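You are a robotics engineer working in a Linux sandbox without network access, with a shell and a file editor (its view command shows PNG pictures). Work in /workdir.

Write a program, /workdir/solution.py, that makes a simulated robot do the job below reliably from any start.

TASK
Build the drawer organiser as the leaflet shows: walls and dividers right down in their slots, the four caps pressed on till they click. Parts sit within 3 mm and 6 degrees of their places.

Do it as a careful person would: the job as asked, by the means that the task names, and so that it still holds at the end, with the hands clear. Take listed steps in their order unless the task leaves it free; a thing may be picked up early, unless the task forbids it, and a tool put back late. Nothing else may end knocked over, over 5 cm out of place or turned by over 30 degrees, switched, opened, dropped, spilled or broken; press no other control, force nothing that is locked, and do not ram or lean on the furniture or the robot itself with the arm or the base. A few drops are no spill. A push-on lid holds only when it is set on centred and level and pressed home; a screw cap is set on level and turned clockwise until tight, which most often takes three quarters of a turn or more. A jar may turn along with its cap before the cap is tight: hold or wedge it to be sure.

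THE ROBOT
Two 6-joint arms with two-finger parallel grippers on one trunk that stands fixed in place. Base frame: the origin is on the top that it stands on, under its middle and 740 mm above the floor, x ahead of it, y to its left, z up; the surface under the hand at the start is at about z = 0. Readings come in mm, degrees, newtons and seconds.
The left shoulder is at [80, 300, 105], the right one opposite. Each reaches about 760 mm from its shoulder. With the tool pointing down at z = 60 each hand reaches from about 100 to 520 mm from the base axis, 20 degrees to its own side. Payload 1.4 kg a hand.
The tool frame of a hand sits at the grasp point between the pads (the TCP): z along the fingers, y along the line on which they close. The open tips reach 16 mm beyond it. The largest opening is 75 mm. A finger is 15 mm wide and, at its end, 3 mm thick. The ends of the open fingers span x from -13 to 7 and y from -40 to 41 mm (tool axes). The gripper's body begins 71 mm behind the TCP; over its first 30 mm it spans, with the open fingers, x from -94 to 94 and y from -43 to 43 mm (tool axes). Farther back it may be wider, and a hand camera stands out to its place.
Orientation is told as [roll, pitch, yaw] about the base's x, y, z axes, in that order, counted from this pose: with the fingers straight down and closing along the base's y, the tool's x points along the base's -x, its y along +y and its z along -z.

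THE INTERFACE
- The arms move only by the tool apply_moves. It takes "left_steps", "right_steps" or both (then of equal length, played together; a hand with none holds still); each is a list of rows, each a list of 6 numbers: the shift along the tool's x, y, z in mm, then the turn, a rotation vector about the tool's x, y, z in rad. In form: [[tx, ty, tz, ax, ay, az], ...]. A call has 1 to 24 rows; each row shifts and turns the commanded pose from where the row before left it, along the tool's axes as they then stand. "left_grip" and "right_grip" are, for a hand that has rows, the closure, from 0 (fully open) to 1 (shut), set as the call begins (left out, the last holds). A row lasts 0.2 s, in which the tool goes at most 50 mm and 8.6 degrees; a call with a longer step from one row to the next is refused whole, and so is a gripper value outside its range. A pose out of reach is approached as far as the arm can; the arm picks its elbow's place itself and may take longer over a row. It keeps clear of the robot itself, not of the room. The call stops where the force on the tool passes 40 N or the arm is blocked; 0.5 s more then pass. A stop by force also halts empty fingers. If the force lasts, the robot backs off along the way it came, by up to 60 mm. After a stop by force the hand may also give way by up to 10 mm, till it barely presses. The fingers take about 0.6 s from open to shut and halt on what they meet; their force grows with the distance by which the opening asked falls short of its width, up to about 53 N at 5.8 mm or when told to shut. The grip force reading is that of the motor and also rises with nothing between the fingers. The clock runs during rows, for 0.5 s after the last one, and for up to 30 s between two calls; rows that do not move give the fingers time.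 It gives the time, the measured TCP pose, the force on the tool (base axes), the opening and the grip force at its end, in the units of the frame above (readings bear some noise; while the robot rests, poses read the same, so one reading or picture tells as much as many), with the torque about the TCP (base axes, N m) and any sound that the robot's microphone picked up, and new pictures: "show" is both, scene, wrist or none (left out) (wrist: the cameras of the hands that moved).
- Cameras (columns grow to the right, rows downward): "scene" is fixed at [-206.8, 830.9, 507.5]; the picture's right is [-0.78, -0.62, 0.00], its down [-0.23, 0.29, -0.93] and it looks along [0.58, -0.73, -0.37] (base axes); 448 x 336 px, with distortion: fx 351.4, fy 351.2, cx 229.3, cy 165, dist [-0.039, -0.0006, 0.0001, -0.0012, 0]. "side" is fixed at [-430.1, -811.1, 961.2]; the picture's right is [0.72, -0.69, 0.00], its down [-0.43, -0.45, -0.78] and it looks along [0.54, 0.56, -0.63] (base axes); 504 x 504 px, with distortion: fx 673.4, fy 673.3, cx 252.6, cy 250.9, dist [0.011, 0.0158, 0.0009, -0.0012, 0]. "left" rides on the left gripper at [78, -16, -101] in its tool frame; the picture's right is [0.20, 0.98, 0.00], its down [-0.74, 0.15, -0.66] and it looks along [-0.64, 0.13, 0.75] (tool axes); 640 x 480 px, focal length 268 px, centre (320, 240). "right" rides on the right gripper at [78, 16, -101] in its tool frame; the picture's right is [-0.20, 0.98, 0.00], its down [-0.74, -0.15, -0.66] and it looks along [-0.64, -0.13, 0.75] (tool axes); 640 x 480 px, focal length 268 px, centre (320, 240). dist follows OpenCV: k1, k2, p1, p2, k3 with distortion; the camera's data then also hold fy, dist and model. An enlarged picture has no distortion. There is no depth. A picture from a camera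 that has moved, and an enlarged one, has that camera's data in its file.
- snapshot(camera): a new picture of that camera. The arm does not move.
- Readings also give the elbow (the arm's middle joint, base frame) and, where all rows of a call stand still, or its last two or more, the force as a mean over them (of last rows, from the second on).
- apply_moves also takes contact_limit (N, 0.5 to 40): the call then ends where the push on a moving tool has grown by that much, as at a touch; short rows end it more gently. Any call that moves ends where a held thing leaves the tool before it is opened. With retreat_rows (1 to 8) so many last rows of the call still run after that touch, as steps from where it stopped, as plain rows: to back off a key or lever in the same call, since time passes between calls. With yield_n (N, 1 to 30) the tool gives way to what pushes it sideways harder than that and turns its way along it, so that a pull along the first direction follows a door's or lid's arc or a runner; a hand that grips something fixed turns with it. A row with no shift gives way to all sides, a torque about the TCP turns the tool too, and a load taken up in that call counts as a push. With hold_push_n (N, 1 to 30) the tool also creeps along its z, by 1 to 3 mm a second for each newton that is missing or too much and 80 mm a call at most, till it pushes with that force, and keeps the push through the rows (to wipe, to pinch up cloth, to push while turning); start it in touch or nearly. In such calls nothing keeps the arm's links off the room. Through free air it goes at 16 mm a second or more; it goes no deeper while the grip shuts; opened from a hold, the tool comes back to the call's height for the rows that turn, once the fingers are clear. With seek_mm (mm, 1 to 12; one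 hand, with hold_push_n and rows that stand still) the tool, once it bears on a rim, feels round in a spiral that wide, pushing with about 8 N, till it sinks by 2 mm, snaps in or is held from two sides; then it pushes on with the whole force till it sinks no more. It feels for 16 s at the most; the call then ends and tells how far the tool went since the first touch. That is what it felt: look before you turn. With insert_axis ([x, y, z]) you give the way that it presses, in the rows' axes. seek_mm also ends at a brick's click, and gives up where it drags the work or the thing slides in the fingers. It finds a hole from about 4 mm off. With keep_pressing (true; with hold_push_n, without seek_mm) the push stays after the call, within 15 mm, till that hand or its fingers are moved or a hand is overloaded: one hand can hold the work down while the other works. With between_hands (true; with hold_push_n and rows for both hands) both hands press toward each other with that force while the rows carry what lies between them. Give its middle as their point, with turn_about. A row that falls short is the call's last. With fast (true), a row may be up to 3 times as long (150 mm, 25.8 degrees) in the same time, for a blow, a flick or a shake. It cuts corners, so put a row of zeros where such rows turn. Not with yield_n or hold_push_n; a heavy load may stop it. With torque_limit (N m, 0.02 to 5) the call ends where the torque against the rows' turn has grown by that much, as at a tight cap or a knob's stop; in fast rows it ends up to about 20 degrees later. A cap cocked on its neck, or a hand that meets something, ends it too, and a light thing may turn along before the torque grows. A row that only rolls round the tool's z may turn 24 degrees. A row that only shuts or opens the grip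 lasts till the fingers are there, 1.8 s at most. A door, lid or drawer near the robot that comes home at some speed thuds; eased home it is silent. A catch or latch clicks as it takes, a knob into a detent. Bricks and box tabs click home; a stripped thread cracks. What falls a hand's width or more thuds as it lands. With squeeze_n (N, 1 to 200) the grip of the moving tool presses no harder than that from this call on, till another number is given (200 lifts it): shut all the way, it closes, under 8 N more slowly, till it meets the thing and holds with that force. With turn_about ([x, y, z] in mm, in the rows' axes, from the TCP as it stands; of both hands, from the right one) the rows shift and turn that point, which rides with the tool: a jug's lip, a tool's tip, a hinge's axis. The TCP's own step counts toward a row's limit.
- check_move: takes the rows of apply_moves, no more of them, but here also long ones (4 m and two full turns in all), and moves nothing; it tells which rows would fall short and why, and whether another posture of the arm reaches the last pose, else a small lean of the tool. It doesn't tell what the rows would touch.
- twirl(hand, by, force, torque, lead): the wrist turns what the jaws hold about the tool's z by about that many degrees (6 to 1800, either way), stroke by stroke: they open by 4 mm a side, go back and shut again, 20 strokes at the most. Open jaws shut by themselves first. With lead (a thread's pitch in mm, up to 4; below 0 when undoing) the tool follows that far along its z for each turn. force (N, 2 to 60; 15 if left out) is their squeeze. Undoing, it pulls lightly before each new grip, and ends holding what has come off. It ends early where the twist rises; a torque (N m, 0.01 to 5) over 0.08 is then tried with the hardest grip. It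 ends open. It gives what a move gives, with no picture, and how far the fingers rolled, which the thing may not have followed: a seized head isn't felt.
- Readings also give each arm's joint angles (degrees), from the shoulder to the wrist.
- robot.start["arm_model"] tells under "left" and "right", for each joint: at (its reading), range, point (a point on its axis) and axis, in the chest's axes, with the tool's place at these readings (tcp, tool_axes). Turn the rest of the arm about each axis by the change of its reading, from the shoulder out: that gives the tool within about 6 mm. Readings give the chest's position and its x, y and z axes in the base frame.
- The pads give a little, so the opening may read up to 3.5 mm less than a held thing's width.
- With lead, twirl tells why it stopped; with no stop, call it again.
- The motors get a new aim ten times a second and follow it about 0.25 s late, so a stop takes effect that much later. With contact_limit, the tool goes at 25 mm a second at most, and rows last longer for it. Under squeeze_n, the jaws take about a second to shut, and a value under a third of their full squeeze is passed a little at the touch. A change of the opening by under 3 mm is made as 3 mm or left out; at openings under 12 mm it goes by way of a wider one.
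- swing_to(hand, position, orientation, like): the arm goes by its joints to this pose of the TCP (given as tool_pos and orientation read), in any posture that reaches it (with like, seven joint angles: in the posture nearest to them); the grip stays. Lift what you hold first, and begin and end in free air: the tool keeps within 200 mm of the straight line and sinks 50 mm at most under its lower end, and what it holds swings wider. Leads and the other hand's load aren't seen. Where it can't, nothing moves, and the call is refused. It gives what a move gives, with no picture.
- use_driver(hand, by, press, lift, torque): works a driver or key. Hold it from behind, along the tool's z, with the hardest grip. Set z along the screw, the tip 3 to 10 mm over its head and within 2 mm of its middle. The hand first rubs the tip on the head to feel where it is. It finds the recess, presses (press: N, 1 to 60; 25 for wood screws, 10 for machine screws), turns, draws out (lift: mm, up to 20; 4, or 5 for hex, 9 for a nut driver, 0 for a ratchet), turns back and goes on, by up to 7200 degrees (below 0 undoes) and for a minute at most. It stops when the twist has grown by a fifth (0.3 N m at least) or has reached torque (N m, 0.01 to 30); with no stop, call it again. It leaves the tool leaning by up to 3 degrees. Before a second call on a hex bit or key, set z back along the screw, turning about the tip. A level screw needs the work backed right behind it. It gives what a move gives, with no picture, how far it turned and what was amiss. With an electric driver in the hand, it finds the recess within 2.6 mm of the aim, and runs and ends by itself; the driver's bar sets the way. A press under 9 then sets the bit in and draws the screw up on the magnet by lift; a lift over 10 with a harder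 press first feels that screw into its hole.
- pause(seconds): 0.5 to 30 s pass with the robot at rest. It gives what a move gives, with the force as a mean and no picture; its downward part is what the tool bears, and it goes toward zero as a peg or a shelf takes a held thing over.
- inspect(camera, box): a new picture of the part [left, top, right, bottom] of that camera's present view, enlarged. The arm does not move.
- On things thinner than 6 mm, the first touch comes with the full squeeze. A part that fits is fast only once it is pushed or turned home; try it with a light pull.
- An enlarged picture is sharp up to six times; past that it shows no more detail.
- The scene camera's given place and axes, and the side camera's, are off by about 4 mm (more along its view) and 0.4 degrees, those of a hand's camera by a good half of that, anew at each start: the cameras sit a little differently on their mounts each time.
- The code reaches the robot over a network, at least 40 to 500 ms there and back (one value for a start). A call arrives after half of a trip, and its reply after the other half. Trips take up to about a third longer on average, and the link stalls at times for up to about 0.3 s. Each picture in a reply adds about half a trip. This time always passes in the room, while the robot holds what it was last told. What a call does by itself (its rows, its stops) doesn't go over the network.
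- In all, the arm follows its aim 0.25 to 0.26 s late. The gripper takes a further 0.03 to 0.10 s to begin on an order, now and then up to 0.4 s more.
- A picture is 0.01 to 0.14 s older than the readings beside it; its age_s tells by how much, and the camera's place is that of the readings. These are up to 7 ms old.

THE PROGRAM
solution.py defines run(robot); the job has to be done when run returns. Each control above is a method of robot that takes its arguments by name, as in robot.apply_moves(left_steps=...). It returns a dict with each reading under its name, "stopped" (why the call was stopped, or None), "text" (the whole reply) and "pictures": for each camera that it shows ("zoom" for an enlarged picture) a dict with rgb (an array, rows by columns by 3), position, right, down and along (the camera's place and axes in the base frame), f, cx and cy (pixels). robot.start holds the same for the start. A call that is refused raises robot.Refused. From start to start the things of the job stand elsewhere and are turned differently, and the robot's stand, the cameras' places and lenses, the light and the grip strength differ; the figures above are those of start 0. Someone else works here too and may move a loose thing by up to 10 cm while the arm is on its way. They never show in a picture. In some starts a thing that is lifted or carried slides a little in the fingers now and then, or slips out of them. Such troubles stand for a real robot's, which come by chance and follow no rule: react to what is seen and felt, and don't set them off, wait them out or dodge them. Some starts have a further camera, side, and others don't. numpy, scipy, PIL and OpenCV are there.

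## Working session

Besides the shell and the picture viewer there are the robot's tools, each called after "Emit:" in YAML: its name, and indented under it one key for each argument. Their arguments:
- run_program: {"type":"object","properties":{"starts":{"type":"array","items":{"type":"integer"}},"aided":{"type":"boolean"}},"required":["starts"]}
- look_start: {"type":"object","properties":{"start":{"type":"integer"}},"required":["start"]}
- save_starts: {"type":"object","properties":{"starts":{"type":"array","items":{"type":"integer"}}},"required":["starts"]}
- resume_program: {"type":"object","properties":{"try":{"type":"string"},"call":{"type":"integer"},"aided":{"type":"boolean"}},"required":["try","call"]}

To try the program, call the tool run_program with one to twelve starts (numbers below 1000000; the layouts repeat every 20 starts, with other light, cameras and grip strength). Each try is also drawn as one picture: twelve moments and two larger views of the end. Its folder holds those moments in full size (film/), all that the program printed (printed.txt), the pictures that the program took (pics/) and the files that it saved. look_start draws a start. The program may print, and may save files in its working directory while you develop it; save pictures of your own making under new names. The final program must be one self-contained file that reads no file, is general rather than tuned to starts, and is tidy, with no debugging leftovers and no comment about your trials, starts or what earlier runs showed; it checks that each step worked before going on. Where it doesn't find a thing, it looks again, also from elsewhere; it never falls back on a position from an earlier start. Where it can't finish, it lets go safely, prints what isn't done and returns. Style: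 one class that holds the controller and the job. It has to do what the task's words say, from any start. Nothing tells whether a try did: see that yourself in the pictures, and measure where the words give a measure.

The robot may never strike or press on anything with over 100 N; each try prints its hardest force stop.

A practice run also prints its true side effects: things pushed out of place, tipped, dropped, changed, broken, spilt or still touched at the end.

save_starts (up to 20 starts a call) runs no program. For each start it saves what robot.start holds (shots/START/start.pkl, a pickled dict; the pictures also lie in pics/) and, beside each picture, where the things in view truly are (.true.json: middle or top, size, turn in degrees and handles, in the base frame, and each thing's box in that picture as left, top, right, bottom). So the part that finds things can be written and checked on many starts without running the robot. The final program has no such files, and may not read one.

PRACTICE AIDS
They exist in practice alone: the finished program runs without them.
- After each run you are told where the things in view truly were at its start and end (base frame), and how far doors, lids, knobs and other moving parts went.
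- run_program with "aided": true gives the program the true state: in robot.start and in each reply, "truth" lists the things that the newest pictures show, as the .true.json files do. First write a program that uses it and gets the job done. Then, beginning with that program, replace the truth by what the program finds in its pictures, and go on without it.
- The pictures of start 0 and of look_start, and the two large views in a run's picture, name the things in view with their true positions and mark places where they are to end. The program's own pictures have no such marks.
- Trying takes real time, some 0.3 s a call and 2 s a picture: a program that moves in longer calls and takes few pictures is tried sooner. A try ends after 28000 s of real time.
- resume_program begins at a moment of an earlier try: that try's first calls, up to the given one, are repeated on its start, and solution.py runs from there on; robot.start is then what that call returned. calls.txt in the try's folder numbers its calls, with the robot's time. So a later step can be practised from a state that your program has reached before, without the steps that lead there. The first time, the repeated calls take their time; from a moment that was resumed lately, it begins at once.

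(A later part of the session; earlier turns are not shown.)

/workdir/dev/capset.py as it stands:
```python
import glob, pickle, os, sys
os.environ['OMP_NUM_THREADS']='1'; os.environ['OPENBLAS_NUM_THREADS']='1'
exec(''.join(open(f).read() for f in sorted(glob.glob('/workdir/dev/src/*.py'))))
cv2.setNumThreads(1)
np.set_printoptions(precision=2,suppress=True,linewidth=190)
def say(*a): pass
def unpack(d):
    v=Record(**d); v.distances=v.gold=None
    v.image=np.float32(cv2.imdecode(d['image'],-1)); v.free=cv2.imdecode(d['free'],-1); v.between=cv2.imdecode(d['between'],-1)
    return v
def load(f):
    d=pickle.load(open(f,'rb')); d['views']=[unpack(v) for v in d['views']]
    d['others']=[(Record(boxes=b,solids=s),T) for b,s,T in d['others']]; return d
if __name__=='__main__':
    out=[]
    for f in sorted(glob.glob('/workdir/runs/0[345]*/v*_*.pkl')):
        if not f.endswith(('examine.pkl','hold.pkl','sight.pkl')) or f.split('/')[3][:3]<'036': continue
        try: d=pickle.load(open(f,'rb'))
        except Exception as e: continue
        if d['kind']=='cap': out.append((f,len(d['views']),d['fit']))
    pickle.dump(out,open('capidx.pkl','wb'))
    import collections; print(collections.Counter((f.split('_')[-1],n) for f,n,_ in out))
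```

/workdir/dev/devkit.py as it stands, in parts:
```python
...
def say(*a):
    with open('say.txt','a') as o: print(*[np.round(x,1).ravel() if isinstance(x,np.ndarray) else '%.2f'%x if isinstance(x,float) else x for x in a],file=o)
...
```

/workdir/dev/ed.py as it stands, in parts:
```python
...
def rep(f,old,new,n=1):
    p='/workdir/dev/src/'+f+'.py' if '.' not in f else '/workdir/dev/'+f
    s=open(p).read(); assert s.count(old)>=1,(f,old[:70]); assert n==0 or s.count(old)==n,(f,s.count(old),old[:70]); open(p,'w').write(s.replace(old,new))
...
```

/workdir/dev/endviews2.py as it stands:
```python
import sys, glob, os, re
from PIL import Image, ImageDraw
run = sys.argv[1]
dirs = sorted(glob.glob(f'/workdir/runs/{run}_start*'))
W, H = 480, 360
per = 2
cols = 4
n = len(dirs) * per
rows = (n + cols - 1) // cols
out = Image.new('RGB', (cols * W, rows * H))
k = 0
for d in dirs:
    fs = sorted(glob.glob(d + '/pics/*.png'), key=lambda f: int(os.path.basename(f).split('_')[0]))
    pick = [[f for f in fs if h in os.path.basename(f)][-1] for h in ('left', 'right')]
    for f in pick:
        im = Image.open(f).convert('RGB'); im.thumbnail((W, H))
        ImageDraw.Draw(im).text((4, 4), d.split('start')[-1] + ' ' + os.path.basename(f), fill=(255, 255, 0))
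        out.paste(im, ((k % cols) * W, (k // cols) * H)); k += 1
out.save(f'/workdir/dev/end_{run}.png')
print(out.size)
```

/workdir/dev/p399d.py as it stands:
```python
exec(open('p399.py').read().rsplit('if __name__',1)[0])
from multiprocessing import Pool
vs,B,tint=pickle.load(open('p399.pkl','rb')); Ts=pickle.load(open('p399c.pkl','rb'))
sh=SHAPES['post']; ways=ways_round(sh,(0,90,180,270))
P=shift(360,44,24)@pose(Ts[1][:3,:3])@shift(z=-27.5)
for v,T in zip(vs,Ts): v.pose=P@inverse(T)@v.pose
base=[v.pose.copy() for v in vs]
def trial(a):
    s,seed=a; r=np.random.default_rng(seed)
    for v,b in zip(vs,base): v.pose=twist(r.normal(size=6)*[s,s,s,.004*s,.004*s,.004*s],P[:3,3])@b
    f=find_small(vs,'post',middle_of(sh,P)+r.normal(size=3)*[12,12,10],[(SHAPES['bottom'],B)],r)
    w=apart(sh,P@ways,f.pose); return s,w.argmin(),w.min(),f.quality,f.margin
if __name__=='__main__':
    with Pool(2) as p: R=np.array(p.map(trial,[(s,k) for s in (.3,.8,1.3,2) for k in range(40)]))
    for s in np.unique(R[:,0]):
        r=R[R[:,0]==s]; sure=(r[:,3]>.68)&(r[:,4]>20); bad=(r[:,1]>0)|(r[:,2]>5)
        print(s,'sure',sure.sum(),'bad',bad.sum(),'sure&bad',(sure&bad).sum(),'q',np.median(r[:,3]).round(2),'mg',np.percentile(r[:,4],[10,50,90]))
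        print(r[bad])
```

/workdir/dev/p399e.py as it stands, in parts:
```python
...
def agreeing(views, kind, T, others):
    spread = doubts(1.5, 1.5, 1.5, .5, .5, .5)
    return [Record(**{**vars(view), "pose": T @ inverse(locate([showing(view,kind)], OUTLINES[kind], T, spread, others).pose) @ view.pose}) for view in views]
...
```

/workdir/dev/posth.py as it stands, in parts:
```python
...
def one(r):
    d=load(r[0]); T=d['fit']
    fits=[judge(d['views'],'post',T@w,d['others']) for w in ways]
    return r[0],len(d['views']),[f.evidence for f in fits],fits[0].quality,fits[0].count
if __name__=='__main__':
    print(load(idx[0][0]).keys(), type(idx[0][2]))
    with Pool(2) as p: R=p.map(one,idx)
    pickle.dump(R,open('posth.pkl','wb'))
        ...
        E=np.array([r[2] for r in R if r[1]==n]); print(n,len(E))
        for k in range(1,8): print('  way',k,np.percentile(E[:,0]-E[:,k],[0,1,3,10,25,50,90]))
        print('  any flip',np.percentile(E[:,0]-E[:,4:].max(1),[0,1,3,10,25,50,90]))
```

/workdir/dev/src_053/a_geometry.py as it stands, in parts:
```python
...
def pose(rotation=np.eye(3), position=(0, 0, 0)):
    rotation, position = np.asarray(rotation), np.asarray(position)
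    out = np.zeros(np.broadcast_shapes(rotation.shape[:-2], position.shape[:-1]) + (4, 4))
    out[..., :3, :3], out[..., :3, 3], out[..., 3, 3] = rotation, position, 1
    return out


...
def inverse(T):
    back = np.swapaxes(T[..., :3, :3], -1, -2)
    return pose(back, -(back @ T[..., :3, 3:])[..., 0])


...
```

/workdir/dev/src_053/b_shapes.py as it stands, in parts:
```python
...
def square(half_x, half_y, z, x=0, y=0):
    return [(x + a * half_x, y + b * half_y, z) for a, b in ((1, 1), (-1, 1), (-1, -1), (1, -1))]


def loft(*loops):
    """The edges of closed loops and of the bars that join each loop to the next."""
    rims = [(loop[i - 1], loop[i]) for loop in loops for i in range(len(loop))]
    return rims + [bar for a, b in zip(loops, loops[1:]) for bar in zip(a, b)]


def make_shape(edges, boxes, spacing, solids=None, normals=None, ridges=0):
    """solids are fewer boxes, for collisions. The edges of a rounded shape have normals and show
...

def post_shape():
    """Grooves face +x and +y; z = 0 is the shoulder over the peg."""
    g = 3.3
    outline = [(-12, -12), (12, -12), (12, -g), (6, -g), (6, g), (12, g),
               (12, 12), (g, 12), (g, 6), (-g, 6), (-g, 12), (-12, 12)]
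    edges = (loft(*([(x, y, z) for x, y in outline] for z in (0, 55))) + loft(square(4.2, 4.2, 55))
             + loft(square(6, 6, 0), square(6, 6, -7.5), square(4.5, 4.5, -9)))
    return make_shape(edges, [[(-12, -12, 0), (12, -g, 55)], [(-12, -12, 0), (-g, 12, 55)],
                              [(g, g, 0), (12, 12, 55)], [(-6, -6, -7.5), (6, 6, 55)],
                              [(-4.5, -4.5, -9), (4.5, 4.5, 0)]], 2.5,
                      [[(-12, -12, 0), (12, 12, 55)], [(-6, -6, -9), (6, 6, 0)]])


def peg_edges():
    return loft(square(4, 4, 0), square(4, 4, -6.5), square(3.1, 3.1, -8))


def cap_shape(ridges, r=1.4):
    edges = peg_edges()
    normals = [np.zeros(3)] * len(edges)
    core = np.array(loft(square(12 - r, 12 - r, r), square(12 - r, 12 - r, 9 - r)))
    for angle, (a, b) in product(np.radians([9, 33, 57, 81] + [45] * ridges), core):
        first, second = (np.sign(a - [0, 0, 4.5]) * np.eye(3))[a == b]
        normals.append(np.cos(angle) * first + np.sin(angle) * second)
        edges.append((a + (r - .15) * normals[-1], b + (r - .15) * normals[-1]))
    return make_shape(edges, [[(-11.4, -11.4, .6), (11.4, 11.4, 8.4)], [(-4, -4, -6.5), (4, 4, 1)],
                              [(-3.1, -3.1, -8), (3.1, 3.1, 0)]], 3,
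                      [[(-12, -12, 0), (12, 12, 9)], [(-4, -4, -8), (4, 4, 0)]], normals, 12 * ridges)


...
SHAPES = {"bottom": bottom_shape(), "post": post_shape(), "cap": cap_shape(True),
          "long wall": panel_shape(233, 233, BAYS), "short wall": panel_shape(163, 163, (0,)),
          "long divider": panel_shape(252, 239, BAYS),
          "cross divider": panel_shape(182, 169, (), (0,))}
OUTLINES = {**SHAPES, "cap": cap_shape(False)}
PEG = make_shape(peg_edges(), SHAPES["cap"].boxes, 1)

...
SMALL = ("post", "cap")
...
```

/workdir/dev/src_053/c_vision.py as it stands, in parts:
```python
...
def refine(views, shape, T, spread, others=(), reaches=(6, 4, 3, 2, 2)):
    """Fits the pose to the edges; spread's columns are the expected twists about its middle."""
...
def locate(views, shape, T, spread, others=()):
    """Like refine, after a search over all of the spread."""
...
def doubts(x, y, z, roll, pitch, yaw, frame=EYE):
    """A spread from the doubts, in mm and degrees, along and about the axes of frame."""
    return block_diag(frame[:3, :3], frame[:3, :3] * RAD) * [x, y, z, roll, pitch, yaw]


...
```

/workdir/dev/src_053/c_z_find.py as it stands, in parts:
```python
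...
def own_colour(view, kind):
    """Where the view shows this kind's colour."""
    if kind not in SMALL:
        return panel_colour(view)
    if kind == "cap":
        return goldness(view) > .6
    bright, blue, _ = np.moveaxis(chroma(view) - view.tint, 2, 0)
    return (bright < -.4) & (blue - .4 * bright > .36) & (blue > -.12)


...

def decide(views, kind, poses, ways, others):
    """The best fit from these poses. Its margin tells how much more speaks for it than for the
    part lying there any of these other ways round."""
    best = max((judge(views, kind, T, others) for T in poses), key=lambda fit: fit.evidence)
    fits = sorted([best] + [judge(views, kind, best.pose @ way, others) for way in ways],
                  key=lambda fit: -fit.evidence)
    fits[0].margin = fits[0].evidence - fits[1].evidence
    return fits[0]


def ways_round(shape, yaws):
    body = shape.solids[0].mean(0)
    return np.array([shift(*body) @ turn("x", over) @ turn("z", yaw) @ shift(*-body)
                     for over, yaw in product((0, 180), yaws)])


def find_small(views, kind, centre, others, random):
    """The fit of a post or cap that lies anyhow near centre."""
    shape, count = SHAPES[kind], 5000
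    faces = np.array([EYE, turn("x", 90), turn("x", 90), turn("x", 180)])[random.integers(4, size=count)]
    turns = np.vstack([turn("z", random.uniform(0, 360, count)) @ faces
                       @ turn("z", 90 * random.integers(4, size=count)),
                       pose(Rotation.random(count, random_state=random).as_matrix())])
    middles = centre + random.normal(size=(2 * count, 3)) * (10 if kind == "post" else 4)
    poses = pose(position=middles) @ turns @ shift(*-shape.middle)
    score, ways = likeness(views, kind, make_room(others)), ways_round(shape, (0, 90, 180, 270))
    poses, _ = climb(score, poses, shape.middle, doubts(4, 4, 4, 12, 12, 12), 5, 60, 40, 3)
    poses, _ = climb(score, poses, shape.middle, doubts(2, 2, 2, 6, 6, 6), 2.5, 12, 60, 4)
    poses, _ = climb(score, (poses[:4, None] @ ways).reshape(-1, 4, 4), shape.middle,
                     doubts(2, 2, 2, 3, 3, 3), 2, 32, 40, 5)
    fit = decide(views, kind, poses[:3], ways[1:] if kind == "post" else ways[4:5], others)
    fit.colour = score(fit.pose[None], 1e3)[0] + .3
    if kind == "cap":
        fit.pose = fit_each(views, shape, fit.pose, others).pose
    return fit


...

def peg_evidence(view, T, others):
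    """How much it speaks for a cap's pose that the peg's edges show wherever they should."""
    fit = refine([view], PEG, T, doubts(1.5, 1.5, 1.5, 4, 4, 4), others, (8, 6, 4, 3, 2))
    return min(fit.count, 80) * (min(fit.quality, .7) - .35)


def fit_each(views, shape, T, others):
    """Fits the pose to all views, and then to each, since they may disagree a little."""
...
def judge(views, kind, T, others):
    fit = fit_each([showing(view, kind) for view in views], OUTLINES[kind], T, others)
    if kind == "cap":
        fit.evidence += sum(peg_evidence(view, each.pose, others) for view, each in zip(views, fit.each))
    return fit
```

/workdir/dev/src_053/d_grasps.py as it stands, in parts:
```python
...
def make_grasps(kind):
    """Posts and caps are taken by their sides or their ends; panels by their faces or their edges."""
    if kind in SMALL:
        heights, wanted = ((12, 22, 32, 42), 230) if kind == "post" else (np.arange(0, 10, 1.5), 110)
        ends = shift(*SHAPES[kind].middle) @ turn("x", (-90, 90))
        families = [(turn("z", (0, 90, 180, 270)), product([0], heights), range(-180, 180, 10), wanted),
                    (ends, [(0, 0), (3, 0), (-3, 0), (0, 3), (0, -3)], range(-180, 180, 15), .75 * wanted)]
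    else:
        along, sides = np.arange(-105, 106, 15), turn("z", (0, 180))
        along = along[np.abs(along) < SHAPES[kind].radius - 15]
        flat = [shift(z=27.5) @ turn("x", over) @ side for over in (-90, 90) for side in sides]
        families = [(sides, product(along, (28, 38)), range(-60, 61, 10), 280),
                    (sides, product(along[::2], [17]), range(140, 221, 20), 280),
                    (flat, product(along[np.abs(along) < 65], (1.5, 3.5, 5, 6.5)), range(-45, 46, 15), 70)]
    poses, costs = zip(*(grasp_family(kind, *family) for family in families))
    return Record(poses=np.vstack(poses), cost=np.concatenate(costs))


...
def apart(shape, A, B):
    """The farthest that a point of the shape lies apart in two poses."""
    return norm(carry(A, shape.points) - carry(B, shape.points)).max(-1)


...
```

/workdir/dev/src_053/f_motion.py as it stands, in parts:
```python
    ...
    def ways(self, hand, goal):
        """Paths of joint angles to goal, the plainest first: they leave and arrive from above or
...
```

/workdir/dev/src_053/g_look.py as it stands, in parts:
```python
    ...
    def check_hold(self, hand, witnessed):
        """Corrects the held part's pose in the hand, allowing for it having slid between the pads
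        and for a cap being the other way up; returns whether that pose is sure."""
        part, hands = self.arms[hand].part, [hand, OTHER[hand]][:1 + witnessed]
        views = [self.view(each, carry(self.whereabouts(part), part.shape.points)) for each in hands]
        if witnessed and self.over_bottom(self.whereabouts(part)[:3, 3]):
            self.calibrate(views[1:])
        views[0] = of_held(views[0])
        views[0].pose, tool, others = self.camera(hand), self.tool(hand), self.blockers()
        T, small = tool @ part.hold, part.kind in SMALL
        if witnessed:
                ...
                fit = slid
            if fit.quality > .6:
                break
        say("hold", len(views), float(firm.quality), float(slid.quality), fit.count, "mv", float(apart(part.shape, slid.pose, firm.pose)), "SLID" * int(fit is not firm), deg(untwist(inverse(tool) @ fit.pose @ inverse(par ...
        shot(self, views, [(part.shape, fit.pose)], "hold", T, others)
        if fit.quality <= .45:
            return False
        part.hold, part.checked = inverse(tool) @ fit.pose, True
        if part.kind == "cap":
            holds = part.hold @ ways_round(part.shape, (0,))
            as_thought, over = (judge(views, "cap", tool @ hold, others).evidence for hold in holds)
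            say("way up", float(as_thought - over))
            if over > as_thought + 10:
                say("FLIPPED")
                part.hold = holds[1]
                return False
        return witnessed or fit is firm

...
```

```bash
cd /workdir/dev; rm -rf src_054; cp -r src src_054; cat ed.py; python3 - <<'EOF'
from ed import rep
rep('b_shapes.py','''def post_shape():
    """Grooves face +x and +y; z = 0 is the shoulder over the peg."""''','''def peg_edges(kind):
    half, straight, tip, length = {"post": (6, 7.5, 4.5, 9), "cap": (4, 6.5, 3.1, 8)}[kind]
    return loft(square(half, half, 0), square(half, half, -straight), square(tip, tip, -length))


def post_shape():
    """Grooves face +x and +y; z = 0 is the shoulder over the peg."""''')
rep('b_shapes.py','''             + loft(square(6, 6, 0), square(6, 6, -7.5), square(4.5, 4.5, -9)))''','''             + peg_edges("post"))''')
rep('b_shapes.py','''def peg_edges():
    return loft(square(4, 4, 0), square(4, 4, -6.5), square(3.1, 3.1, -8))


def cap_shape(ridges, r=1.4):
    edges = peg_edges()''','''def cap_shape(ridges, r=1.4):
    edges = peg_edges("cap")''')
rep('b_shapes.py','''PEG = make_shape(peg_edges(), SHAPES["cap"].boxes, 1)''','''PEGS = {"cap": make_shape(peg_edges("cap"), SHAPES["cap"].boxes, 1),
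        "post": make_shape(peg_edges("post")[4:], SHAPES["post"].boxes, 1)}''')
rep('c_z_find.py','''def peg_evidence(view, T, others):
    """How much it speaks for a cap's pose that the peg's edges show wherever they should."""
    fit = refine([view], PEG, T, doubts(1.5, 1.5, 1.5, 4, 4, 4), others, (8, 6, 4, 3, 2))
    return''','''def peg_evidence(view, kind, T, others):
    """How much it speaks for a post's or cap's pose that the peg's edges show wherever they should."""
    spread, reaches = ((doubts(1.5, 1.5, 1.5, 4, 4, 4), (8, 6, 4, 3, 2)) if kind == "cap"
                       else (doubts(.2, .2, .2, .2, .2, .2), (2, 2)))
    fit = refine([view], PEGS[kind], T, spread, others, reaches)
    return''')
rep('c_z_find.py','''    if kind == "cap":
        fit.evidence += sum(peg_evidence(view, each.pose, others) for view, each in zip(views, fit.each))''','''    if kind in SMALL:
        fit.evidence += sum(peg_evidence(view, kind, each.pose, others)
                            for view, each in zip(views, fit.each))''')
rep('c_z_find.py','''def decide(views, kind, poses, ways, others):''','''def agreeing(views, shape, T, others):
    """The views, each moved a little so that it shows the shape just at this pose."""
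    fits = [locate([view], shape, T, doubts(1.5, 1.5, 1.5, .5, .5, .5), others) for view in views]
    return [Record(**{**vars(view), "pose": T @ inverse(fit.pose) @ view.pose})
            for view, fit in zip(views, fits)]


def decide(views, kind, poses, ways, others):''')
rep('c_z_find.py','''    fits = sorted([best] + [judge(views, kind, best.pose @ way, others) for way in ways],
                  key=lambda fit: -fit.evidence)''','''    if kind == "post":
        views = agreeing(views, SHAPES[kind], best.pose, others)
        best = judge(views, kind, best.pose, others)
    fits = sorted([best] + [judge(views, kind, best.pose @ way, others) for way in ways],
                  key=lambda fit: -fit.evidence)''')
EOF
python3 p399d.py
cat > poste.py <<'EOF'
exec(open('capset.py').read().split("if __name__")[0])
from multiprocessing import Pool
idx=[r for r in pickle.load(open('postidx.pkl','rb')) if r[0].endswith('examine.pkl')]
sh=SHAPES['post']; ways=ways_round(sh,(0,90,180,270))
def one(r):
    d=load(r[0]); T=d['fit']
    old=fit_each(d['views'],sh,T,d['others'])
    f=decide(d['views'],'post',[T],ways[1:],d['others'])
    w=apart(sh,T@ways,f.pose)
    return r[0],len(d['views']),old.quality,f.quality,f.margin,w.argmin(),w.min(),f.count
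if __name__=='__main__':
    with Pool(2) as p: R=p.map(one,idx)
    pickle.dump(R,open('poste.pkl','wb'))
    A=np.array([r[1:] for r in R],float); g=A[:,1]>.68
    print(len(A),g.sum(),'margins',np.percentile(A[g,3],[0,1,3,10,50]),'moved',np.percentile(A[g,5],[50,90,99,100]))
    for r in R:
        if r[5] or r[2]<=.68 or r[4]<25: print(r[0][14:],np.array(r[1:],float))
EOF
time python3 poste.py
```

```text
# tiny patch helper: rep(file, old, new)
def rep(f,old,new,n=1):
    p='/workdir/dev/src/'+f+'.py' if '.' not in f else '/workdir/dev/'+f
    s=open(p).read(); assert s.count(old)>=1,(f,old[:70]); assert n==0 or s.count(old)==n,(f,s.count(old),old[:70]); open(p,'w').write(s.replace(old,new))
def cut(f,a,b,new):
    p='/workdir/dev/src/'+f+'.py'; s=open(p).read(); assert s.count(a)==1,(f,a); i=s.index(a); j=s.index(b,i+1) if b else len(s); open(p,'w').write(s[:i]+new+s[j:])
0.3 sure 40 bad 0 sure&bad 0 q 0.83 mg [51.9 55.8 59.5]
[]
0.8 sure 23 bad 2 sure&bad 0 q 0.73 mg [32.03 46.88 59.5 ]
[[ 0.8   3.    9.05  0.36  5.6 ]
 [ 0.8   7.    1.    0.67 18.16]]
1.3 sure 10 bad 1 sure&bad 0 q 0.66 mg [20.82 38.94 53.71]
[[ 1.3   7.    3.7   0.58 21.19]]
2.0 sure 8 bad 9 sure&bad 0 q 0.57 mg [ 9.99 28.19 47.37]
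[[ 2.    7.    4.62  0.56  1.68]
 [ 2.    0.    6.27  0.54 28.77]
 [ 2.    0.    9.18  0.38 19.59]
 [ 2.    7.   18.68  0.35  2.69]
 [ 2.    4.    6.65  0.35 12.57]
 [ 2.    7.   10.17  0.39 10.04]
 [ 2.    0.    5.05  0.56 14.3 ]
 [ 2.    7.   14.9   0.34  9.51]
 [ 2.    7.    2.17  0.61  8.26]]
558 409 margins [ 1.02 16.64 22.19 43.09 64.84] moved [0.04 0.2  0.59 0.93]
036_start144/v0116_examine.pkl [  3.     0.74   0.74  16.88   0.     0.18 496.  ]
036_start146/v0117_examine.pkl [  3.     0.26   0.26   1.87   0.     0.39 307.  ]
036_start147/v0112_examine.pkl [  3.     0.41   0.41   2.1    0.     0.23 586.  ]
036_start147/v0119_examine.pkl [  3.     0.48   0.48  19.42   0.     0.44 521.  ]
036_start147/v0126_examine.pkl [  3.     0.45   0.45  15.47   0.     0.22 355.  ]
036_start150/v0122_examine.pkl [  3.     0.29   0.29   3.19   0.     0.55 344.  ]
036_start150/v0432_examine.pkl [  3.     0.88   0.88  10.88   0.     0.27 475.  ]
036_start150/v0465_examine.pkl [  3.     0.89   0.89  20.31   0.     0.03 473.  ]
037_start160/v0097_examine.pkl [  3.     0.63   0.63  38.55   0.     0.55 523.  ]
037_start160/v0496_examine.pkl [  3.     0.3    0.3   14.63   0.     0.22 307.  ]
037_start160/v0510_examine.pkl [  3.     0.55   0.65   9.56   7.     2.67 505.  ]
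037_start160/v0540_examine.pkl [  3.     0.77   0.77  22.8    0.     0.1  760.  ]
037_start160/v1179_examine.pkl [  3.     0.83   0.83  21.44   0.     0.04 697.  ]
037_start169/v0101_examine.pkl [  3.     0.31   0.31  24.82   0.     0.28 450.  ]
037_start169/v0108_examine.pkl [  3.     0.31   0.31   3.86   0.     0.46 455.  ]
037_start169/v0116_examine.pkl [  3.     0.25   0.25   0.78   0.     0.26 558.  ]
037_start170/v0106_examine.pkl [  3.     0.83   0.83  18.27   0.     0.04 711.  ]
037_start170/v0120_examine.pkl [  3.     0.4    0.4    6.57   0.     1.21 433.  ]
037_start170/v0128_examine.pkl [  3.     0.21   0.24   0.56   1.     1.05 634.  ]
037_start170/v0134_examine.pkl [  3.     0.29   0.29  11.89   0.     0.5  309.  ]
037_start171/v0107_examine.pkl [  3.     0.67   0.67  32.17   0.     0.15 708.  ]
037_start171/v0114_examine.pkl [  3.     0.76   0.76  20.17   0.     0.46 609.  ]
037_start171/v0120_examine.pkl [  3.     0.3    0.3   13.49   0.     0.35 362.  ]
037_start171/v0128_examine.pkl [  3.     0.3    0.3    0.52   3.     0.19 482.  ]
037_start171/v0134_examine.pkl [  3.     0.31   0.33   2.98   7.     0.39 148.  ]
037_start171/v0142_examine.pkl [  3.     0.21   0.21   2.41   0.     1.02 125.  ]
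037_start171/v0149_examine.pkl [  3.     0.25   0.24   0.92   3.     1.48 104.  ]
037_start171/v0157_examine.pkl [  3.     0.25   0.27   3.1    1.     0.94 426.  ]
037_start176/v0107_examine.pkl [  3.     0.22   0.22   5.69   0.     0.23 403.  ]
037_start176/v0114_examine.pkl [  3.     0.25   0.25   4.77   0.     0.2  458.  ]
037_start176/v0120_examine.pkl [  3.     0.29   0.29   2.06   0.     0.41 519.  ]
037_start179/v0097_examine.pkl [  3.     0.65   0.65   7.56   0.     0.14 598.  ]
037_start179/v0104_examine.pkl [  3.     0.68   0.68  19.62   0.     0.04 625.  ]
037_start179/v0110_examine.pkl [  3.     0.62   0.62   1.23   0.     0.05 502.  ]
037_start179/v0130_examine.pkl [  3.     0.67   0.67  48.93   0.     0.65 803.  ]
037_start179/v0136_examine.pkl [  3.     0.29   0.29   3.53   7.     0.87 349.  ]
037_start179/v0143_examine.pkl [  3.     0.42   0.42   4.22   0.     0.35 249.  ]
037_start179/v0150_examine.pkl [  3.     0.24   0.24   2.34   0.     0.17 136.  ]
038_start181/v0201_examine.pkl [  3.     0.12   0.12   7.43   0.     0.18 325.  ]
038_start181/v0241_examine.pkl [  3.     0.23   0.23  12.47   0.     0.27 468.  ]
038_start181/v0249_examine.pkl [  3.     0.23   0.23   1.3    0.     0.34 397.  ]
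038_start181/v0257_examine.pkl [  3.     0.24   0.24   4.13   0.     0.14 303.  ]
038_start181/v0375_examine.pkl [  3.     0.66   0.66   0.1    0.     0.55 131.  ]
038_start181/v0381_examine.pkl [  3.     0.55   0.55   9.25   0.     0.76 275.  ]
038_start181/v0388_examine.pkl [  3.     0.58   0.58  10.08   0.     0.2  171.  ]
038_start182/v0110_examine.pkl [  3.     0.29   0.3    8.96   3.     1.43 581.  ]
038_start184/v0121_examine.pkl [  3.     0.33   0.33   5.36   0.     1.2  505.  ]
038_start184/v0131_examine.pkl [  3.     0.34   0.34   8.11   0.     0.54 520.  ]
038_start184/v0137_examine.pkl [  3.     0.39   0.39  22.22   0.     0.76 478.  ]
038_start186/v0112_examine.pkl [  3.     0.3    0.3    0.61   0.     0.75 570.  ]
038_start186/v0118_examine.pkl [  3.     0.29   0.29  20.67   0.     0.63 302.  ]
038_start186/v0126_examine.pkl [  3.     0.35   0.35   5.11   0.     0.29 388.  ]
038_start186/v0295_examine.pkl [  3.     0.81   0.81  16.62   0.     0.05 776.  ]
038_start186/v0302_examine.pkl [  3.     0.8    0.8   17.8    0.     0.21 582.  ]
041_start220/v0114_examine.pkl [  3.     0.3    0.3   32.99   0.     0.48 493.  ]
041_start220/v0122_examine.pkl [  3.     0.3    0.3    9.85   0.     0.47 459.  ]
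041_start220/v0130_examine.pkl [  3.     0.4    0.4   16.94   0.     0.12 527.  ]
041_start220/v0137_examine.pkl [  3.     0.3    0.31   3.26   1.     0.49 717.  ]
041_start220/v0144_examine.pkl [  3.     0.35   0.35  25.22   0.     0.36 517.  ]
041_start220/v0151_examine.pkl [  3.     0.34   0.34   3.76   0.     0.5  551.  ]
041_start222/v0114_examine.pkl [  3.     0.59   0.59  19.42   0.     0.44 377.  ]
041_start222/v0121_examine.pkl [  3.     0.57   0.57   2.7    0.     0.17 138.  ]
041_start222/v0128_examine.pkl [  3.     0.27   0.28   6.53   1.     0.9  323.  ]
041_start224/v0121_examine.pkl [  3.     0.26   0.26   3.66   7.     1.56 411.  ]
041_start224/v0131_examine.pkl [  3.     0.31   0.31  14.35   0.     0.16 488.  ]
041_start224/v0140_examine.pkl [  3.     0.23   0.23   5.1    0.     0.72 391.  ]
041_start229/v0106_examine.pkl [  3.     0.31   0.32   4.43   7.     0.44 525.  ]
041_start229/v0113_examine.pkl [  3.     0.34   0.34   5.9    0.     0.37 609.  ]
041_start229/v0120_examine.pkl [  3.     0.33   0.33   5.48   0.     0.43 417.  ]
043_start231/v0105_examine.pkl [  3.     0.56   0.85 139.76   3.     6.52 663.  ]
043_start231/v0111_examine.pkl [  3.     0.45   0.45   6.01   0.     0.12 494.  ]
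043_start231/v0131_examine.pkl [  3.     0.3    0.3   21.95   0.     0.77 415.  ]
043_start231/v0138_examine.pkl [  3.     0.32   0.32  20.02   0.     0.46 527.  ]
043_start231/v0144_examine.pkl [  3.     0.21   0.21   5.07   0.     0.62 391.  ]
043_start231/v0150_examine.pkl [  3.     0.22   0.22   2.77   0.     0.4  291.  ]
043_start231/v0156_examine.pkl [  3.     0.4    0.4    5.45   0.     0.5  453.  ]
043_start231/v0163_examine.pkl [  3.     0.27   0.27   6.25   0.     0.29 149.  ]
043_start232/v0099_examine.pkl [  3.     0.67   0.67  19.41   0.     0.52 516.  ]
043_start237/v0118_examine.pkl [  3.     0.65   0.65  34.67   0.     0.02 482.  ]
043_start247/v0117_examine.pkl [  3.     0.33   0.33  15.     0.     0.38 508.  ]
043_start247/v0123_examine.pkl [  3.     0.34   0.34  16.66   0.     0.15 504.  ]
043_start247/v0129_examine.pkl [  3.     0.44   0.48  23.23   7.     1.15 488.  ]
043_start249/v0105_examine.pkl [  3.     0.27   0.27   0.81   0.     0.28 449.  ]
043_start249/v0112_examine.pkl [  3.     0.24   0.24   5.52   0.     0.33 449.  ]
043_start249/v0119_examine.pkl [  3.     0.35   0.35   8.92   1.     0.7  588.  ]
046_start242/v0132_examine.pkl [  3.     0.65   0.65  28.77   0.     0.3  703.  ]
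046_start242/v0161_examine.pkl [  3.     0.3    0.3    7.81   0.     0.26 512.  ]
046_start242/v0170_examine.pkl [  3.     0.37   0.37   8.88   0.     0.24 439.  ]
046_start242/v0179_examine.pkl [  3.     0.52   0.52   3.69   0.     0.53 104.  ]
046_start246/v0161_examine.pkl [  3.     0.78   0.78  13.75   0.     0.05 490.  ]
046_start252/v0136_examine.pkl [  3.     0.53   0.53  32.15   0.     0.26 559.  ]
046_start264/v0138_examine.pkl [  3.     0.78   0.78   5.14   0.     0.04 619.  ]
046_start264/v0183_examine.pkl [  3.     0.28   0.28  12.46   0.     0.45 398.  ]
046_start264/v0196_examine.pkl [  3.     0.31   0.31   6.34   0.     0.18 465.  ]
046_start264/v0209_examine.pkl [  3.     0.28   0.28   5.4    0.     0.45 376.  ]
047_start251/v0164_examine.pkl [  3.     0.28   0.3    3.26   3.     0.2  483.  ]
047_start251/v0174_examine.pkl [  3.     0.32   0.33   0.31   4.     1.3  182.  ]
047_start251/v0183_examine.pkl [ 3.    0.47  0.47  3.26  0.    0.53 91.  ]
047_start251/v0193_examine.pkl [  3.     0.32   0.32  10.11   0.     0.31 358.  ]
047_start251/v0203_examine.pkl [  3.     0.33   0.33  19.23   0.     0.42 388.  ]
047_start251/v0213_examine.pkl [  3.     0.23   0.23   0.88   0.     0.78 207.  ]
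047_start254/v0150_examine.pkl [  3.     0.66   0.66  85.54   0.     0.25 774.  ]
047_start256/v0155_examine.pkl [  3.     0.34   0.34   9.4    0.     0.11 513.  ]
047_start256/v0165_examine.pkl [  3.     0.29   0.29   6.25   0.     0.38 367.  ]
047_start256/v0176_examine.pkl [  3.     0.4    0.4   12.31   0.     0.46 336.  ]
047_start256/v0195_examine.pkl [  3.     0.31   0.31  17.39   0.     0.14 474.  ]
047_start256/v0205_examine.pkl [  3.     0.29   0.28   0.39   3.     0.56 478.  ]
047_start256/v0214_examine.pkl [  3.     0.31   0.31  21.25   0.     0.4  485.  ]
047_start257/v0158_examine.pkl [  3.     0.83   0.83  22.     0.     0.17 413.  ]
047_start257/v0167_examine.pkl [  3.     0.65   0.65  52.61   0.     0.06 557.  ]
047_start269/v0148_examine.pkl [  3.     0.31   0.31  18.47   0.     0.52 399.  ]
047_start269/v0159_examine.pkl [  3.     0.29   0.29  12.43   0.     0.08 464.  ]
047_start269/v0169_examine.pkl [  3.     0.35   0.35   6.39   0.     0.2  323.  ]
050_start290/v0166_examine.pkl [  3.     0.29   0.29   2.87   0.     0.62 409.  ]
050_start290/v0177_examine.pkl [  3.     0.28   0.29   5.26   1.     2.72 461.  ]
050_start290/v0186_examine.pkl [  3.     0.26   0.26   1.48   2.     0.52 426.  ]
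050_start310/v0140_examine.pkl [  3.     0.77   0.82   1.02   1.     0.04 402.  ]
050_start310/v0178_examine.pkl [  3.     0.29   0.29  13.2    0.     0.6  350.  ]
050_start310/v0188_examine.pkl [  3.     0.51   0.51   4.05   0.     0.19 137.  ]
050_start330/v0168_examine.pkl [  3.     0.23   0.23   1.06   3.     0.56 550.  ]
050_start330/v0178_examine.pkl [  3.     0.29   0.29  10.89   0.     0.13 398.  ]
050_start330/v0187_examine.pkl [  3.     0.42   0.42  12.02   0.     0.71 385.  ]
050_start350/v0166_examine.pkl [  3.     0.43   0.42   0.44   4.     1.84 508.  ]
051_start290/v0165_examine.pkl [  3.     0.29   0.29  18.76   0.     0.26 460.  ]
051_start290/v0175_examine.pkl [  3.     0.31   0.31   7.47   0.     1.07 467.  ]
051_start290/v0184_examine.pkl [  3.     0.35   0.35  12.14   0.     1.12 355.  ]
051_start302/v0162_examine.pkl [  3.     0.32   0.32  11.31   0.     0.1  471.  ]
051_start302/v0172_examine.pkl [  3.     0.34   0.37   2.98   7.     1.62 140.  ]
051_start302/v0182_examine.pkl [  3.     0.23   0.24   0.63   3.     1.58 126.  ]
051_start306/v0138_examine.pkl [  3.     0.75   0.83  30.98   3.     0.24 702.  ]
051_start306/v0162_examine.pkl [  3.     0.33   0.33  17.37   0.     0.04 454.  ]
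051_start306/v0172_examine.pkl [  3.     0.26   0.26   7.92   0.     0.58 426.  ]
051_start306/v0182_examine.pkl [  3.     0.25   0.28   3.64   7.     1.01 237.  ]
051_start316/v0155_examine.pkl [  3.     0.32   0.32   9.68   0.     0.41 517.  ]
051_start316/v0165_examine.pkl [  3.     0.31   0.31  21.75   0.     0.15 458.  ]
051_start316/v0175_examine.pkl [  3.     0.18   0.18   5.37   0.     0.2  307.  ]
051_start316/v0193_examine.pkl [  3.     0.34   0.34  14.11   0.     0.07 384.  ]
051_start316/v0204_examine.pkl [  3.     0.26   0.25   3.84   3.     0.74 468.  ]
051_start330/v0150_examine.pkl [  3.     0.76   0.76  18.25   0.     0.2  726.  ]
051_start330/v0170_examine.pkl [  3.     0.38   0.38  15.63   0.     0.55 605.  ]
051_start330/v0180_examine.pkl [  3.     0.22   0.23   4.29   3.     0.23 319.  ]
051_start330/v0192_examine.pkl [  3.     0.31   0.31   6.03   0.     0.15 442.  ]
053_start363/v0166_examine.pkl [  3.     0.3    0.3   30.04   0.     0.08 563.  ]
053_start363/v0176_examine.pkl [  3.     0.31   0.33  11.16   1.     0.34 594.  ]
053_start363/v0186_examine.pkl [  3.     0.34   0.34  10.24   0.     0.38 477.  ]
053_start363/v0195_examine.pkl [  3.     0.29   0.29   7.7    0.     0.16 595.  ]
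053_start363/v0205_examine.pkl [  3.     0.47   0.47   8.13   0.     0.28 395.  ]
053_start363/v0215_examine.pkl [  3.     0.41   0.41  22.34   0.     0.35 471.  ]
053_start380/v0146_examine.pkl [  3.     0.81   0.81  23.34   0.     0.12 597.  ]
053_start381/v0144_examine.pkl [  3.     0.59   0.66   3.04   7.     1.21 480.  ]
053_start382/v0160_examine.pkl [  3.     0.35   0.35   0.22   0.     0.23 514.  ]
053_start382/v0170_examine.pkl [  3.     0.28   0.28   1.81   0.     0.59 588.  ]
053_start382/v0179_examine.pkl [  3.     0.43   0.43   4.02   0.     0.23 657.  ]
053_start382/v0476_examine.pkl [  3.     0.54   0.54   9.3    0.     0.07 771.  ]
053_start384/v0173_examine.pkl [  3.     0.35   0.35   0.08   7.     0.61 434.  ]
053_start384/v0183_examine.pkl [  3.     0.24   0.24   5.95   0.     0.29 463.  ]
053_start384/v0192_examine.pkl [  3.     0.19   0.19   6.27   0.     0.32 328.  ]
053_start386/v0159_examine.pkl [  3.     0.37   0.37   9.06   0.     0.9  445.  ]
053_start386/v0169_examine.pkl [  3.     0.19   0.19   5.41   0.     1.15 312.  ]
053_start389/v0157_examine.pkl [  3.     0.4    0.4   27.39   0.     0.99 621.  ]
053_start389/v0168_examine.pkl [  3.     0.45   0.45  13.62   0.     0.61 405.  ]
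053_start389/v0177_examine.pkl [  3.     0.41   0.41  13.94   0.     0.19 503.  ]
053_start389/v0195_examine.pkl [  3.     0.34   0.34   6.41   0.     0.37 715.  ]
053_start389/v0204_examine.pkl [  3.     0.36   0.36   8.76   0.     0.44 641.  ]
053_start389/v0214_examine.pkl [  3.     0.33   0.33  14.43   0.     0.38 647.  ]Traceback (most recent call last):
  File "<stdin>", line 2, in <module>
  File "/workdir/dev/ed.py", line 4, in rep
    s=open(p).read(); assert s.count(old)>=1,(f,old[:70]); assert n==0 or s.count(old)==n,(f,s.count(old),old[:70]); open(p,'w').write(s.replace(old,new))
      ~~~~^^^
FileNotFoundError: [Errno 2] No such file or directory: '/workdir/dev/b_shapes.py'

real	1m23.716s
user	2m44.396s
sys	0m0.397s
```

```bash
cd /workdir/dev; cp poste.pkl poste_old.pkl; python3 - <<'EOF'
from ed import rep
rep('b_shapes','''def post_shape():
    """Grooves face +x and +y; z = 0 is the shoulder over the peg."""''','''def peg_edges(kind):
    half, straight, tip, length = {"post": (6, 7.5, 4.5, 9), "cap": (4, 6.5, 3.1, 8)}[kind]
    return loft(square(half, half, 0), square(half, half, -straight), square(tip, tip, -length))


def post_shape():
    """Grooves face +x and +y; z = 0 is the shoulder over the peg."""''')
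rep('b_shapes','''             + loft(square(6, 6, 0), square(6, 6, -7.5), square(4.5, 4.5, -9)))''','''             + peg_edges("post"))''')
rep('b_shapes','''def peg_edges():
    return loft(square(4, 4, 0), square(4, 4, -6.5), square(3.1, 3.1, -8))


def cap_shape(ridges, r=1.4):
    edges = peg_edges()''','''def cap_shape(ridges, r=1.4):
    edges = peg_edges("cap")''')
rep('b_shapes','''PEG = make_shape(peg_edges(), SHAPES["cap"].boxes, 1)''','''PEGS = {"cap": make_shape(peg_edges("cap"), SHAPES["cap"].boxes, 1),
        "post": make_shape(peg_edges("post")[4:], SHAPES["post"].boxes, 1)}''')
rep('c_z_find','''def peg_evidence(view, T, others):
    """How much it speaks for a cap's pose that the peg's edges show wherever they should."""
    fit = refine([view], PEG, T, doubts(1.5, 1.5, 1.5, 4, 4, 4), others, (8, 6, 4, 3, 2))
    return''','''def peg_evidence(view, kind, T, others):
    """How much it speaks for a post's or cap's pose that the peg's edges show wherever they should."""
    spread, reaches = ((doubts(1.5, 1.5, 1.5, 4, 4, 4), (8, 6, 4, 3, 2)) if kind == "cap"
                       else (doubts(.2, .2, .2, .2, .2, .2), (2, 2)))
    fit = refine([view], PEGS[kind], T, spread, others, reaches)
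    return''')
rep('c_z_find','''    if kind == "cap":
        fit.evidence += sum(peg_evidence(view, each.pose, others) for view, each in zip(views, fit.each))''','''    if kind in SMALL:
        fit.evidence += sum(peg_evidence(view, kind, each.pose, others)
                            for view, each in zip(views, fit.each))''')
rep('c_z_find','''def decide(views, kind, poses, ways, others):''','''def agreeing(views, shape, T, others):
    """The views, each moved a little so that it shows the shape just at this pose."""
    fits = [locate([view], shape, T, doubts(1.5, 1.5, 1.5, .5, .5, .5), others) for view in views]
    return [Record(**{**vars(view), "pose": T @ inverse(fit.pose) @ view.pose})
            for view, fit in zip(views, fits)]


def decide(views, kind, poses, ways, others):''')
rep('c_z_find','''    fits = sorted([best] + [judge(views, kind, best.pose @ way, others) for way in ways],
                  key=lambda fit: -fit.evidence)''','''    if kind == "post":
        views = agreeing(views, SHAPES[kind], best.pose, others)
        best = judge(views, kind, best.pose, others)
    fits = sorted([best] + [judge(views, kind, best.pose @ way, others) for way in ways],
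                  key=lambda fit: -fit.evidence)''')
EOF
python3 p399d.py
sed -i '/for r in R:/,$d' poste.py; python3 poste.py
cat > poste2.py <<'EOF'
import pickle, numpy as np
np.set_printoptions(precision=2,suppress=True,linewidth=190)
O,N=(pickle.load(open(f,'rb')) for f in ('poste_old.pkl','poste.pkl'))
sure=lambda r:r[3]>.68 and r[4]>20
print('sure old',sum(map(sure,O)),'new',sum(map(sure,N)))
for o,n in zip(O,N):
    if sure(o)!=sure(n) or (o[5]!=n[5] and max(o[3],n[3])>.5) or (o[3]<=.45<n[3]): print(o[0][14:-12],np.array(o[3:7]),np.array(n[3:]))
EOF
python3 poste2.py
```

```text
0.3 sure 40 bad 0 sure&bad 0 q 0.82 mg [55.59 58.69 61.37]
[]
0.8 sure 40 bad 0 sure&bad 0 q 0.82 mg [53.78 59.86 61.82]
[]
1.3 sure 39 bad 0 sure&bad 0 q 0.82 mg [53.81 59.12 60.72]
[]
2.0 sure 32 bad 6 sure&bad 1 q 0.82 mg [32.61 57.43 61.69]
[[ 2.    0.    6.25  0.82 53.21]
 [ 2.    0.    8.54  0.54 41.05]
 [ 2.    7.   18.55  0.36  7.43]
 [ 2.    0.    6.63  0.38  5.28]
 [ 2.    7.    9.23  0.39  5.06]
 [ 2.    0.   14.38  0.42 13.87]]
558 409 margins [ 1.41 22.93 29.69 47.75 76.82] moved [0.1  0.25 0.62 0.98]
sure old 401 new 417
036_start144/v0116 [ 0.74 16.88  0.    0.18] [  0.87  78.75   0.     0.17 501.  ]
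036_start147/v0112 [0.41 2.1  0.   0.23] [  0.48   8.76   7.     0.58 608.  ]
036_start150/v0432 [ 0.88 10.88  0.    0.27] [  0.87  23.92   0.     0.36 475.  ]
036_start150/v0465 [ 0.89 20.31  0.    0.03] [  0.89  15.82   0.     0.1  473.  ]
037_start160/v0097 [ 0.63 38.55  0.    0.55] [  0.84  55.69   0.     0.41 539.  ]
037_start170/v0106 [ 0.83 18.27  0.    0.04] [  0.85  34.92   0.     0.19 708.  ]
037_start170/v0120 [0.4  6.57 0.   1.21] [  0.5    8.49   0.     1.16 374.  ]
037_start171/v0107 [ 0.67 32.17  0.    0.15] [  0.78  42.48   0.     0.42 725.  ]
037_start179/v0097 [0.65 7.56 0.   0.14] [  0.65   3.32   7.     0.12 593.  ]
037_start179/v0123 [ 0.72 32.34  0.    0.03] [  0.71  19.81   0.     0.09 583.  ]
037_start179/v0130 [ 0.67 48.93  0.    0.65] [  0.83  97.13   0.     0.69 803.  ]
037_start179/v0143 [0.42 4.22 0.   0.35] [  0.48   0.8    0.     0.95 276.  ]
038_start181/v0375 [0.66 0.1  0.   0.55] [  0.67   0.5    6.     0.82 137.  ]
038_start186/v0295 [ 0.81 16.62  0.    0.05] [  0.81  29.57   0.     0.2  747.  ]
038_start186/v0302 [ 0.8  17.8   0.    0.21] [  0.81  24.87   0.     0.24 586.  ]
041_start220/v0130 [ 0.4  16.94  0.    0.12] [  0.46  32.1    0.     0.31 526.  ]
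043_start232/v0099 [ 0.67 19.41  0.    0.52] [  0.83  71.27   0.     0.7  518.  ]
043_start237/v0118 [ 0.65 34.67  0.    0.02] [  0.91  60.28   0.     0.03 482.  ]
046_start242/v0132 [ 0.65 28.77  0.    0.3 ] [  0.87 116.96   0.     0.67 709.  ]
046_start246/v0161 [ 0.78 13.75  0.    0.05] [  0.89  25.49   0.     0.12 491.  ]
046_start252/v0136 [ 0.53 32.15  0.    0.26] [  0.69  56.38   0.     0.22 558.  ]
047_start251/v0174 [0.33 0.31 4.   1.3 ] [  0.78  18.55   3.     3.86 151.  ]
047_start254/v0150 [ 0.66 85.54  0.    0.25] [  0.91 128.05   0.     0.29 751.  ]
047_start257/v0167 [ 0.65 52.61  0.    0.06] [  0.91  96.58   0.     0.1  557.  ]
050_start330/v0187 [ 0.42 12.02  0.    0.71] [  0.48  13.84   0.     1.73 405.  ]
050_start350/v0166 [0.42 0.44 4.   1.84] [  0.65   1.45   7.     2.45 475.  ]
051_start306/v0138 [ 0.83 30.98  3.    0.24] [  0.85  37.27   0.     0.34 754.  ]
051_start330/v0150 [ 0.76 18.25  0.    0.2 ] [  0.83  46.63   0.     0.16 723.  ]
051_start330/v0170 [ 0.38 15.63  0.    0.55] [  0.51  13.49   0.     1.21 612.  ]
053_start363/v0215 [ 0.41 22.34  0.    0.35] [  0.53  38.68   0.     0.77 452.  ]
053_start381/v0144 [0.66 3.04 7.   1.21] [  0.93  83.8    7.     0.29 481.  ]
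053_start382/v0179 [0.43 4.02 0.   0.23] [  0.46   6.48   7.     0.12 546.  ]
053_start382/v0476 [0.54 9.3  0.   0.07] [  0.81  49.41   0.     0.21 767.  ]
053_start386/v0159 [0.37 9.06 0.   0.9 ] [  0.47  25.03   0.     0.67 457.  ]
```

```bash
cd /workdir/dev; python3 - <<'EOF'
from ed import rep
rep('c_z_find','''    if kind == "post":
        views = agreeing(''','''    if kind == "post" and best.quality > .45:
        views = agreeing(''')
EOF
python3 - <<'EOF'
s=open('posth.py').read()
s=s.replace("    fits=[judge(d['views'],'post',T@w,d['others']) for w in ways]","    vs=agreeing(d['views'],sh,T,d['others']) if len(sys.argv)>1 else d['views']\n    fits=[judge(vs,'post',T@w,d['others']) for w in ways]").replace("    print(load(idx[0][0]).keys(), type(idx[0][2]))\n","").replace("for k in range(1,8)","for k in (1,3,6,7)")
open('posth.py','w').write(s)
EOF
python3 posth.py; python3 posth.py a
```

```text
1 77
  way 1 [-22.15 -19.14 -11.6    1.2    5.47  25.37  45.47]
  way 3 [-9.31 -7.25 -4.72  2.42  8.44 25.01 40.93]
  way 6 [ 6.    7.16 22.19 34.68 46.65 66.08 96.94]
  way 7 [10.75 12.66 16.78 22.82 33.24 40.69 65.73]
  any flip [ 6.    7.16 14.16 21.45 33.21 40.67 63.41]
2 454
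  way 1 [-11.93   3.78   8.65  14.39  19.77  35.66  64.68]
  way 3 [-17.2    1.64   5.19  10.57  17.57  34.92  64.64]
  way 6 [ 31.14  39.93  55.2   73.45  85.23 105.13 140.77]
  way 7 [19.11 28.49 39.15 48.59 58.72 69.71 93.52]
  any flip [19.11 28.49 39.15 48.59 58.64 69.59 93.47]
1 77
  way 1 [-24.25 -19.63 -10.91   1.44   6.03  24.97  46.21]
  way 3 [-9.32 -7.1  -4.18  0.77  8.39 25.12 40.87]
  way 6 [ 5.91  8.65 22.64 35.89 45.94 63.49 97.58]
  way 7 [10.05 12.61 16.79 24.26 32.87 39.49 65.03]
  any flip [ 5.91  8.65 11.85 23.3  32.56 39.49 62.26]
2 454
  way 1 [-14.14   3.4    7.14  14.88  19.96  35.9   64.33]
  way 3 [ 1.49  4.77  7.3  10.27 17.9  35.88 64.76]
  way 6 [ 24.56  50.3   62.6   78.86  88.43 109.08 141.49]
  way 7 [23.86 36.44 44.51 53.   61.71 72.73 96.51]
  any flip [23.86 36.44 44.51 52.96 61.71 72.53 95.98]
```

```bash
cd /workdir/dev; python3 - <<'EOF'
from ed import rep
rep('g_look','''        and for a cap being the other way up; returns whether that pose is sure."""''','''        and for a post or cap being the other way up; returns whether that pose is sure."""''')
rep('g_look','''        if part.kind == "cap":
            holds = part.hold @ ways_round(part.shape, (0,))
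            as_thought, over = (judge(views, "cap", tool @ hold, others).evidence for hold in holds)
            say("way up", float(as_thought - over))
            if over > as_thought + 10:
                say("FLIPPED")
                part.hold = holds[1]
                return False
''','''        if small:
            holds = part.hold @ UPENDED[part.kind]
            as_thought, *over = (judge(views, part.kind, tool @ hold, others).evidence
                                 for hold in (part.hold, *holds))
            say("way up", part.kind, as_thought - np.array(over))
            if max(over) > as_thought + 10:
                say("FLIPPED")
                part.hold = holds[np.argmax(over)]
                return False
''')
rep('c_z_find','''def find_small(views, kind, centre, others, random):''','''UPENDED = {"post": ways_round(SHAPES["post"], (0, 90, 180, 270))[4:],
           "cap": ways_round(SHAPES["cap"], (0,))[1:]}


def find_small(views, kind, centre, others, random):''')
rep('c_z_find','''ways[1:] if kind == "post" else ways[4:5], others)''','''ways[1:] if kind == "post" else UPENDED[kind], others)''')
EOF
cat inject.py; cat main.py; cat build.sh; ls ../runs/054_start390; python3 endviews2.py 054
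```

```text
def run(robot):
    global judge
    start=int(os.getcwd().split('start')[-1])
    b=Builder(Counting(robot)); b.random=np.random.default_rng(start)
    mode=INJECT.get(start,''); say('MODE',mode)
    FLIP=ways_round(SHAPES['cap'],(0,))[1]; done=[]
    advance=Builder.advance; check_hold=Builder.check_hold; press_cap=Builder.press_cap
    def adv(s,kinds):
        if kinds==('cap',) or list(kinds)==['cap']:
            if mode in('hand','seat') and not done:
                caps=[c for c in s.all_of('cap','loose') if c.sure and not s.in_rack(c)] or s.all_of('cap','loose')
                tilt=[c for c in s.all_of('cap','loose') if c.sure and .3<c.pose[2,2]<.95] or caps
                c=tilt[0]; c.pose=c.pose@FLIP; c.blind=mode=='seat'; done.append(c); say('INJECTED',c.pose[:3,3],c.pose[:3,2])
        return advance(s,kinds)
    def ch(s,hand,w):
        global judge
        part=s.arms[hand].part; real=judge
        if getattr(part,'blind',False): judge=lambda *a:Record(evidence=0)
        try: return check_hold(s,hand,w)
        finally: judge=real
    def pc(s,cap):
        cap.blind=False
        if mode=='soft' and cap.pushes==0 and len(done)<2: done.append(cap); cap.pushes+=1; say('SKIPPED PRESS'); return
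        return press_cap(s,cap)
    Builder.advance,Builder.check_hold,Builder.press_cap=adv,ch,pc
    try: b.run()
    finally: verdict(b)
INJECT={290:'',310:'seat',330:'hand',300:'seat',301:'seat',302:'hand',303:'soft',306:'seat',308:'soft',316:'seat'}
MAXFAIL=14; MAXCALLS=2300
def run(robot):
    b=Builder(Counting(robot))
    b.random=np.random.default_rng(int(os.getcwd().split('start')[-1]))
    try: b.run()
    finally: verdict(b)
#!/bin/bash
# build.sh [extra files appended after devkit]; without arguments: the final program
cd /workdir/dev
if [ $# = 0 ]; then python3 strip.py; else cat src/*.py devkit.py "$@" > ../solution.py; fi
python3 -m py_compile ../solution.py && wc -l ../solution.py
calls.txt
film
film.png
pics
printed.txt
solution.py
(1920, 1800)
```

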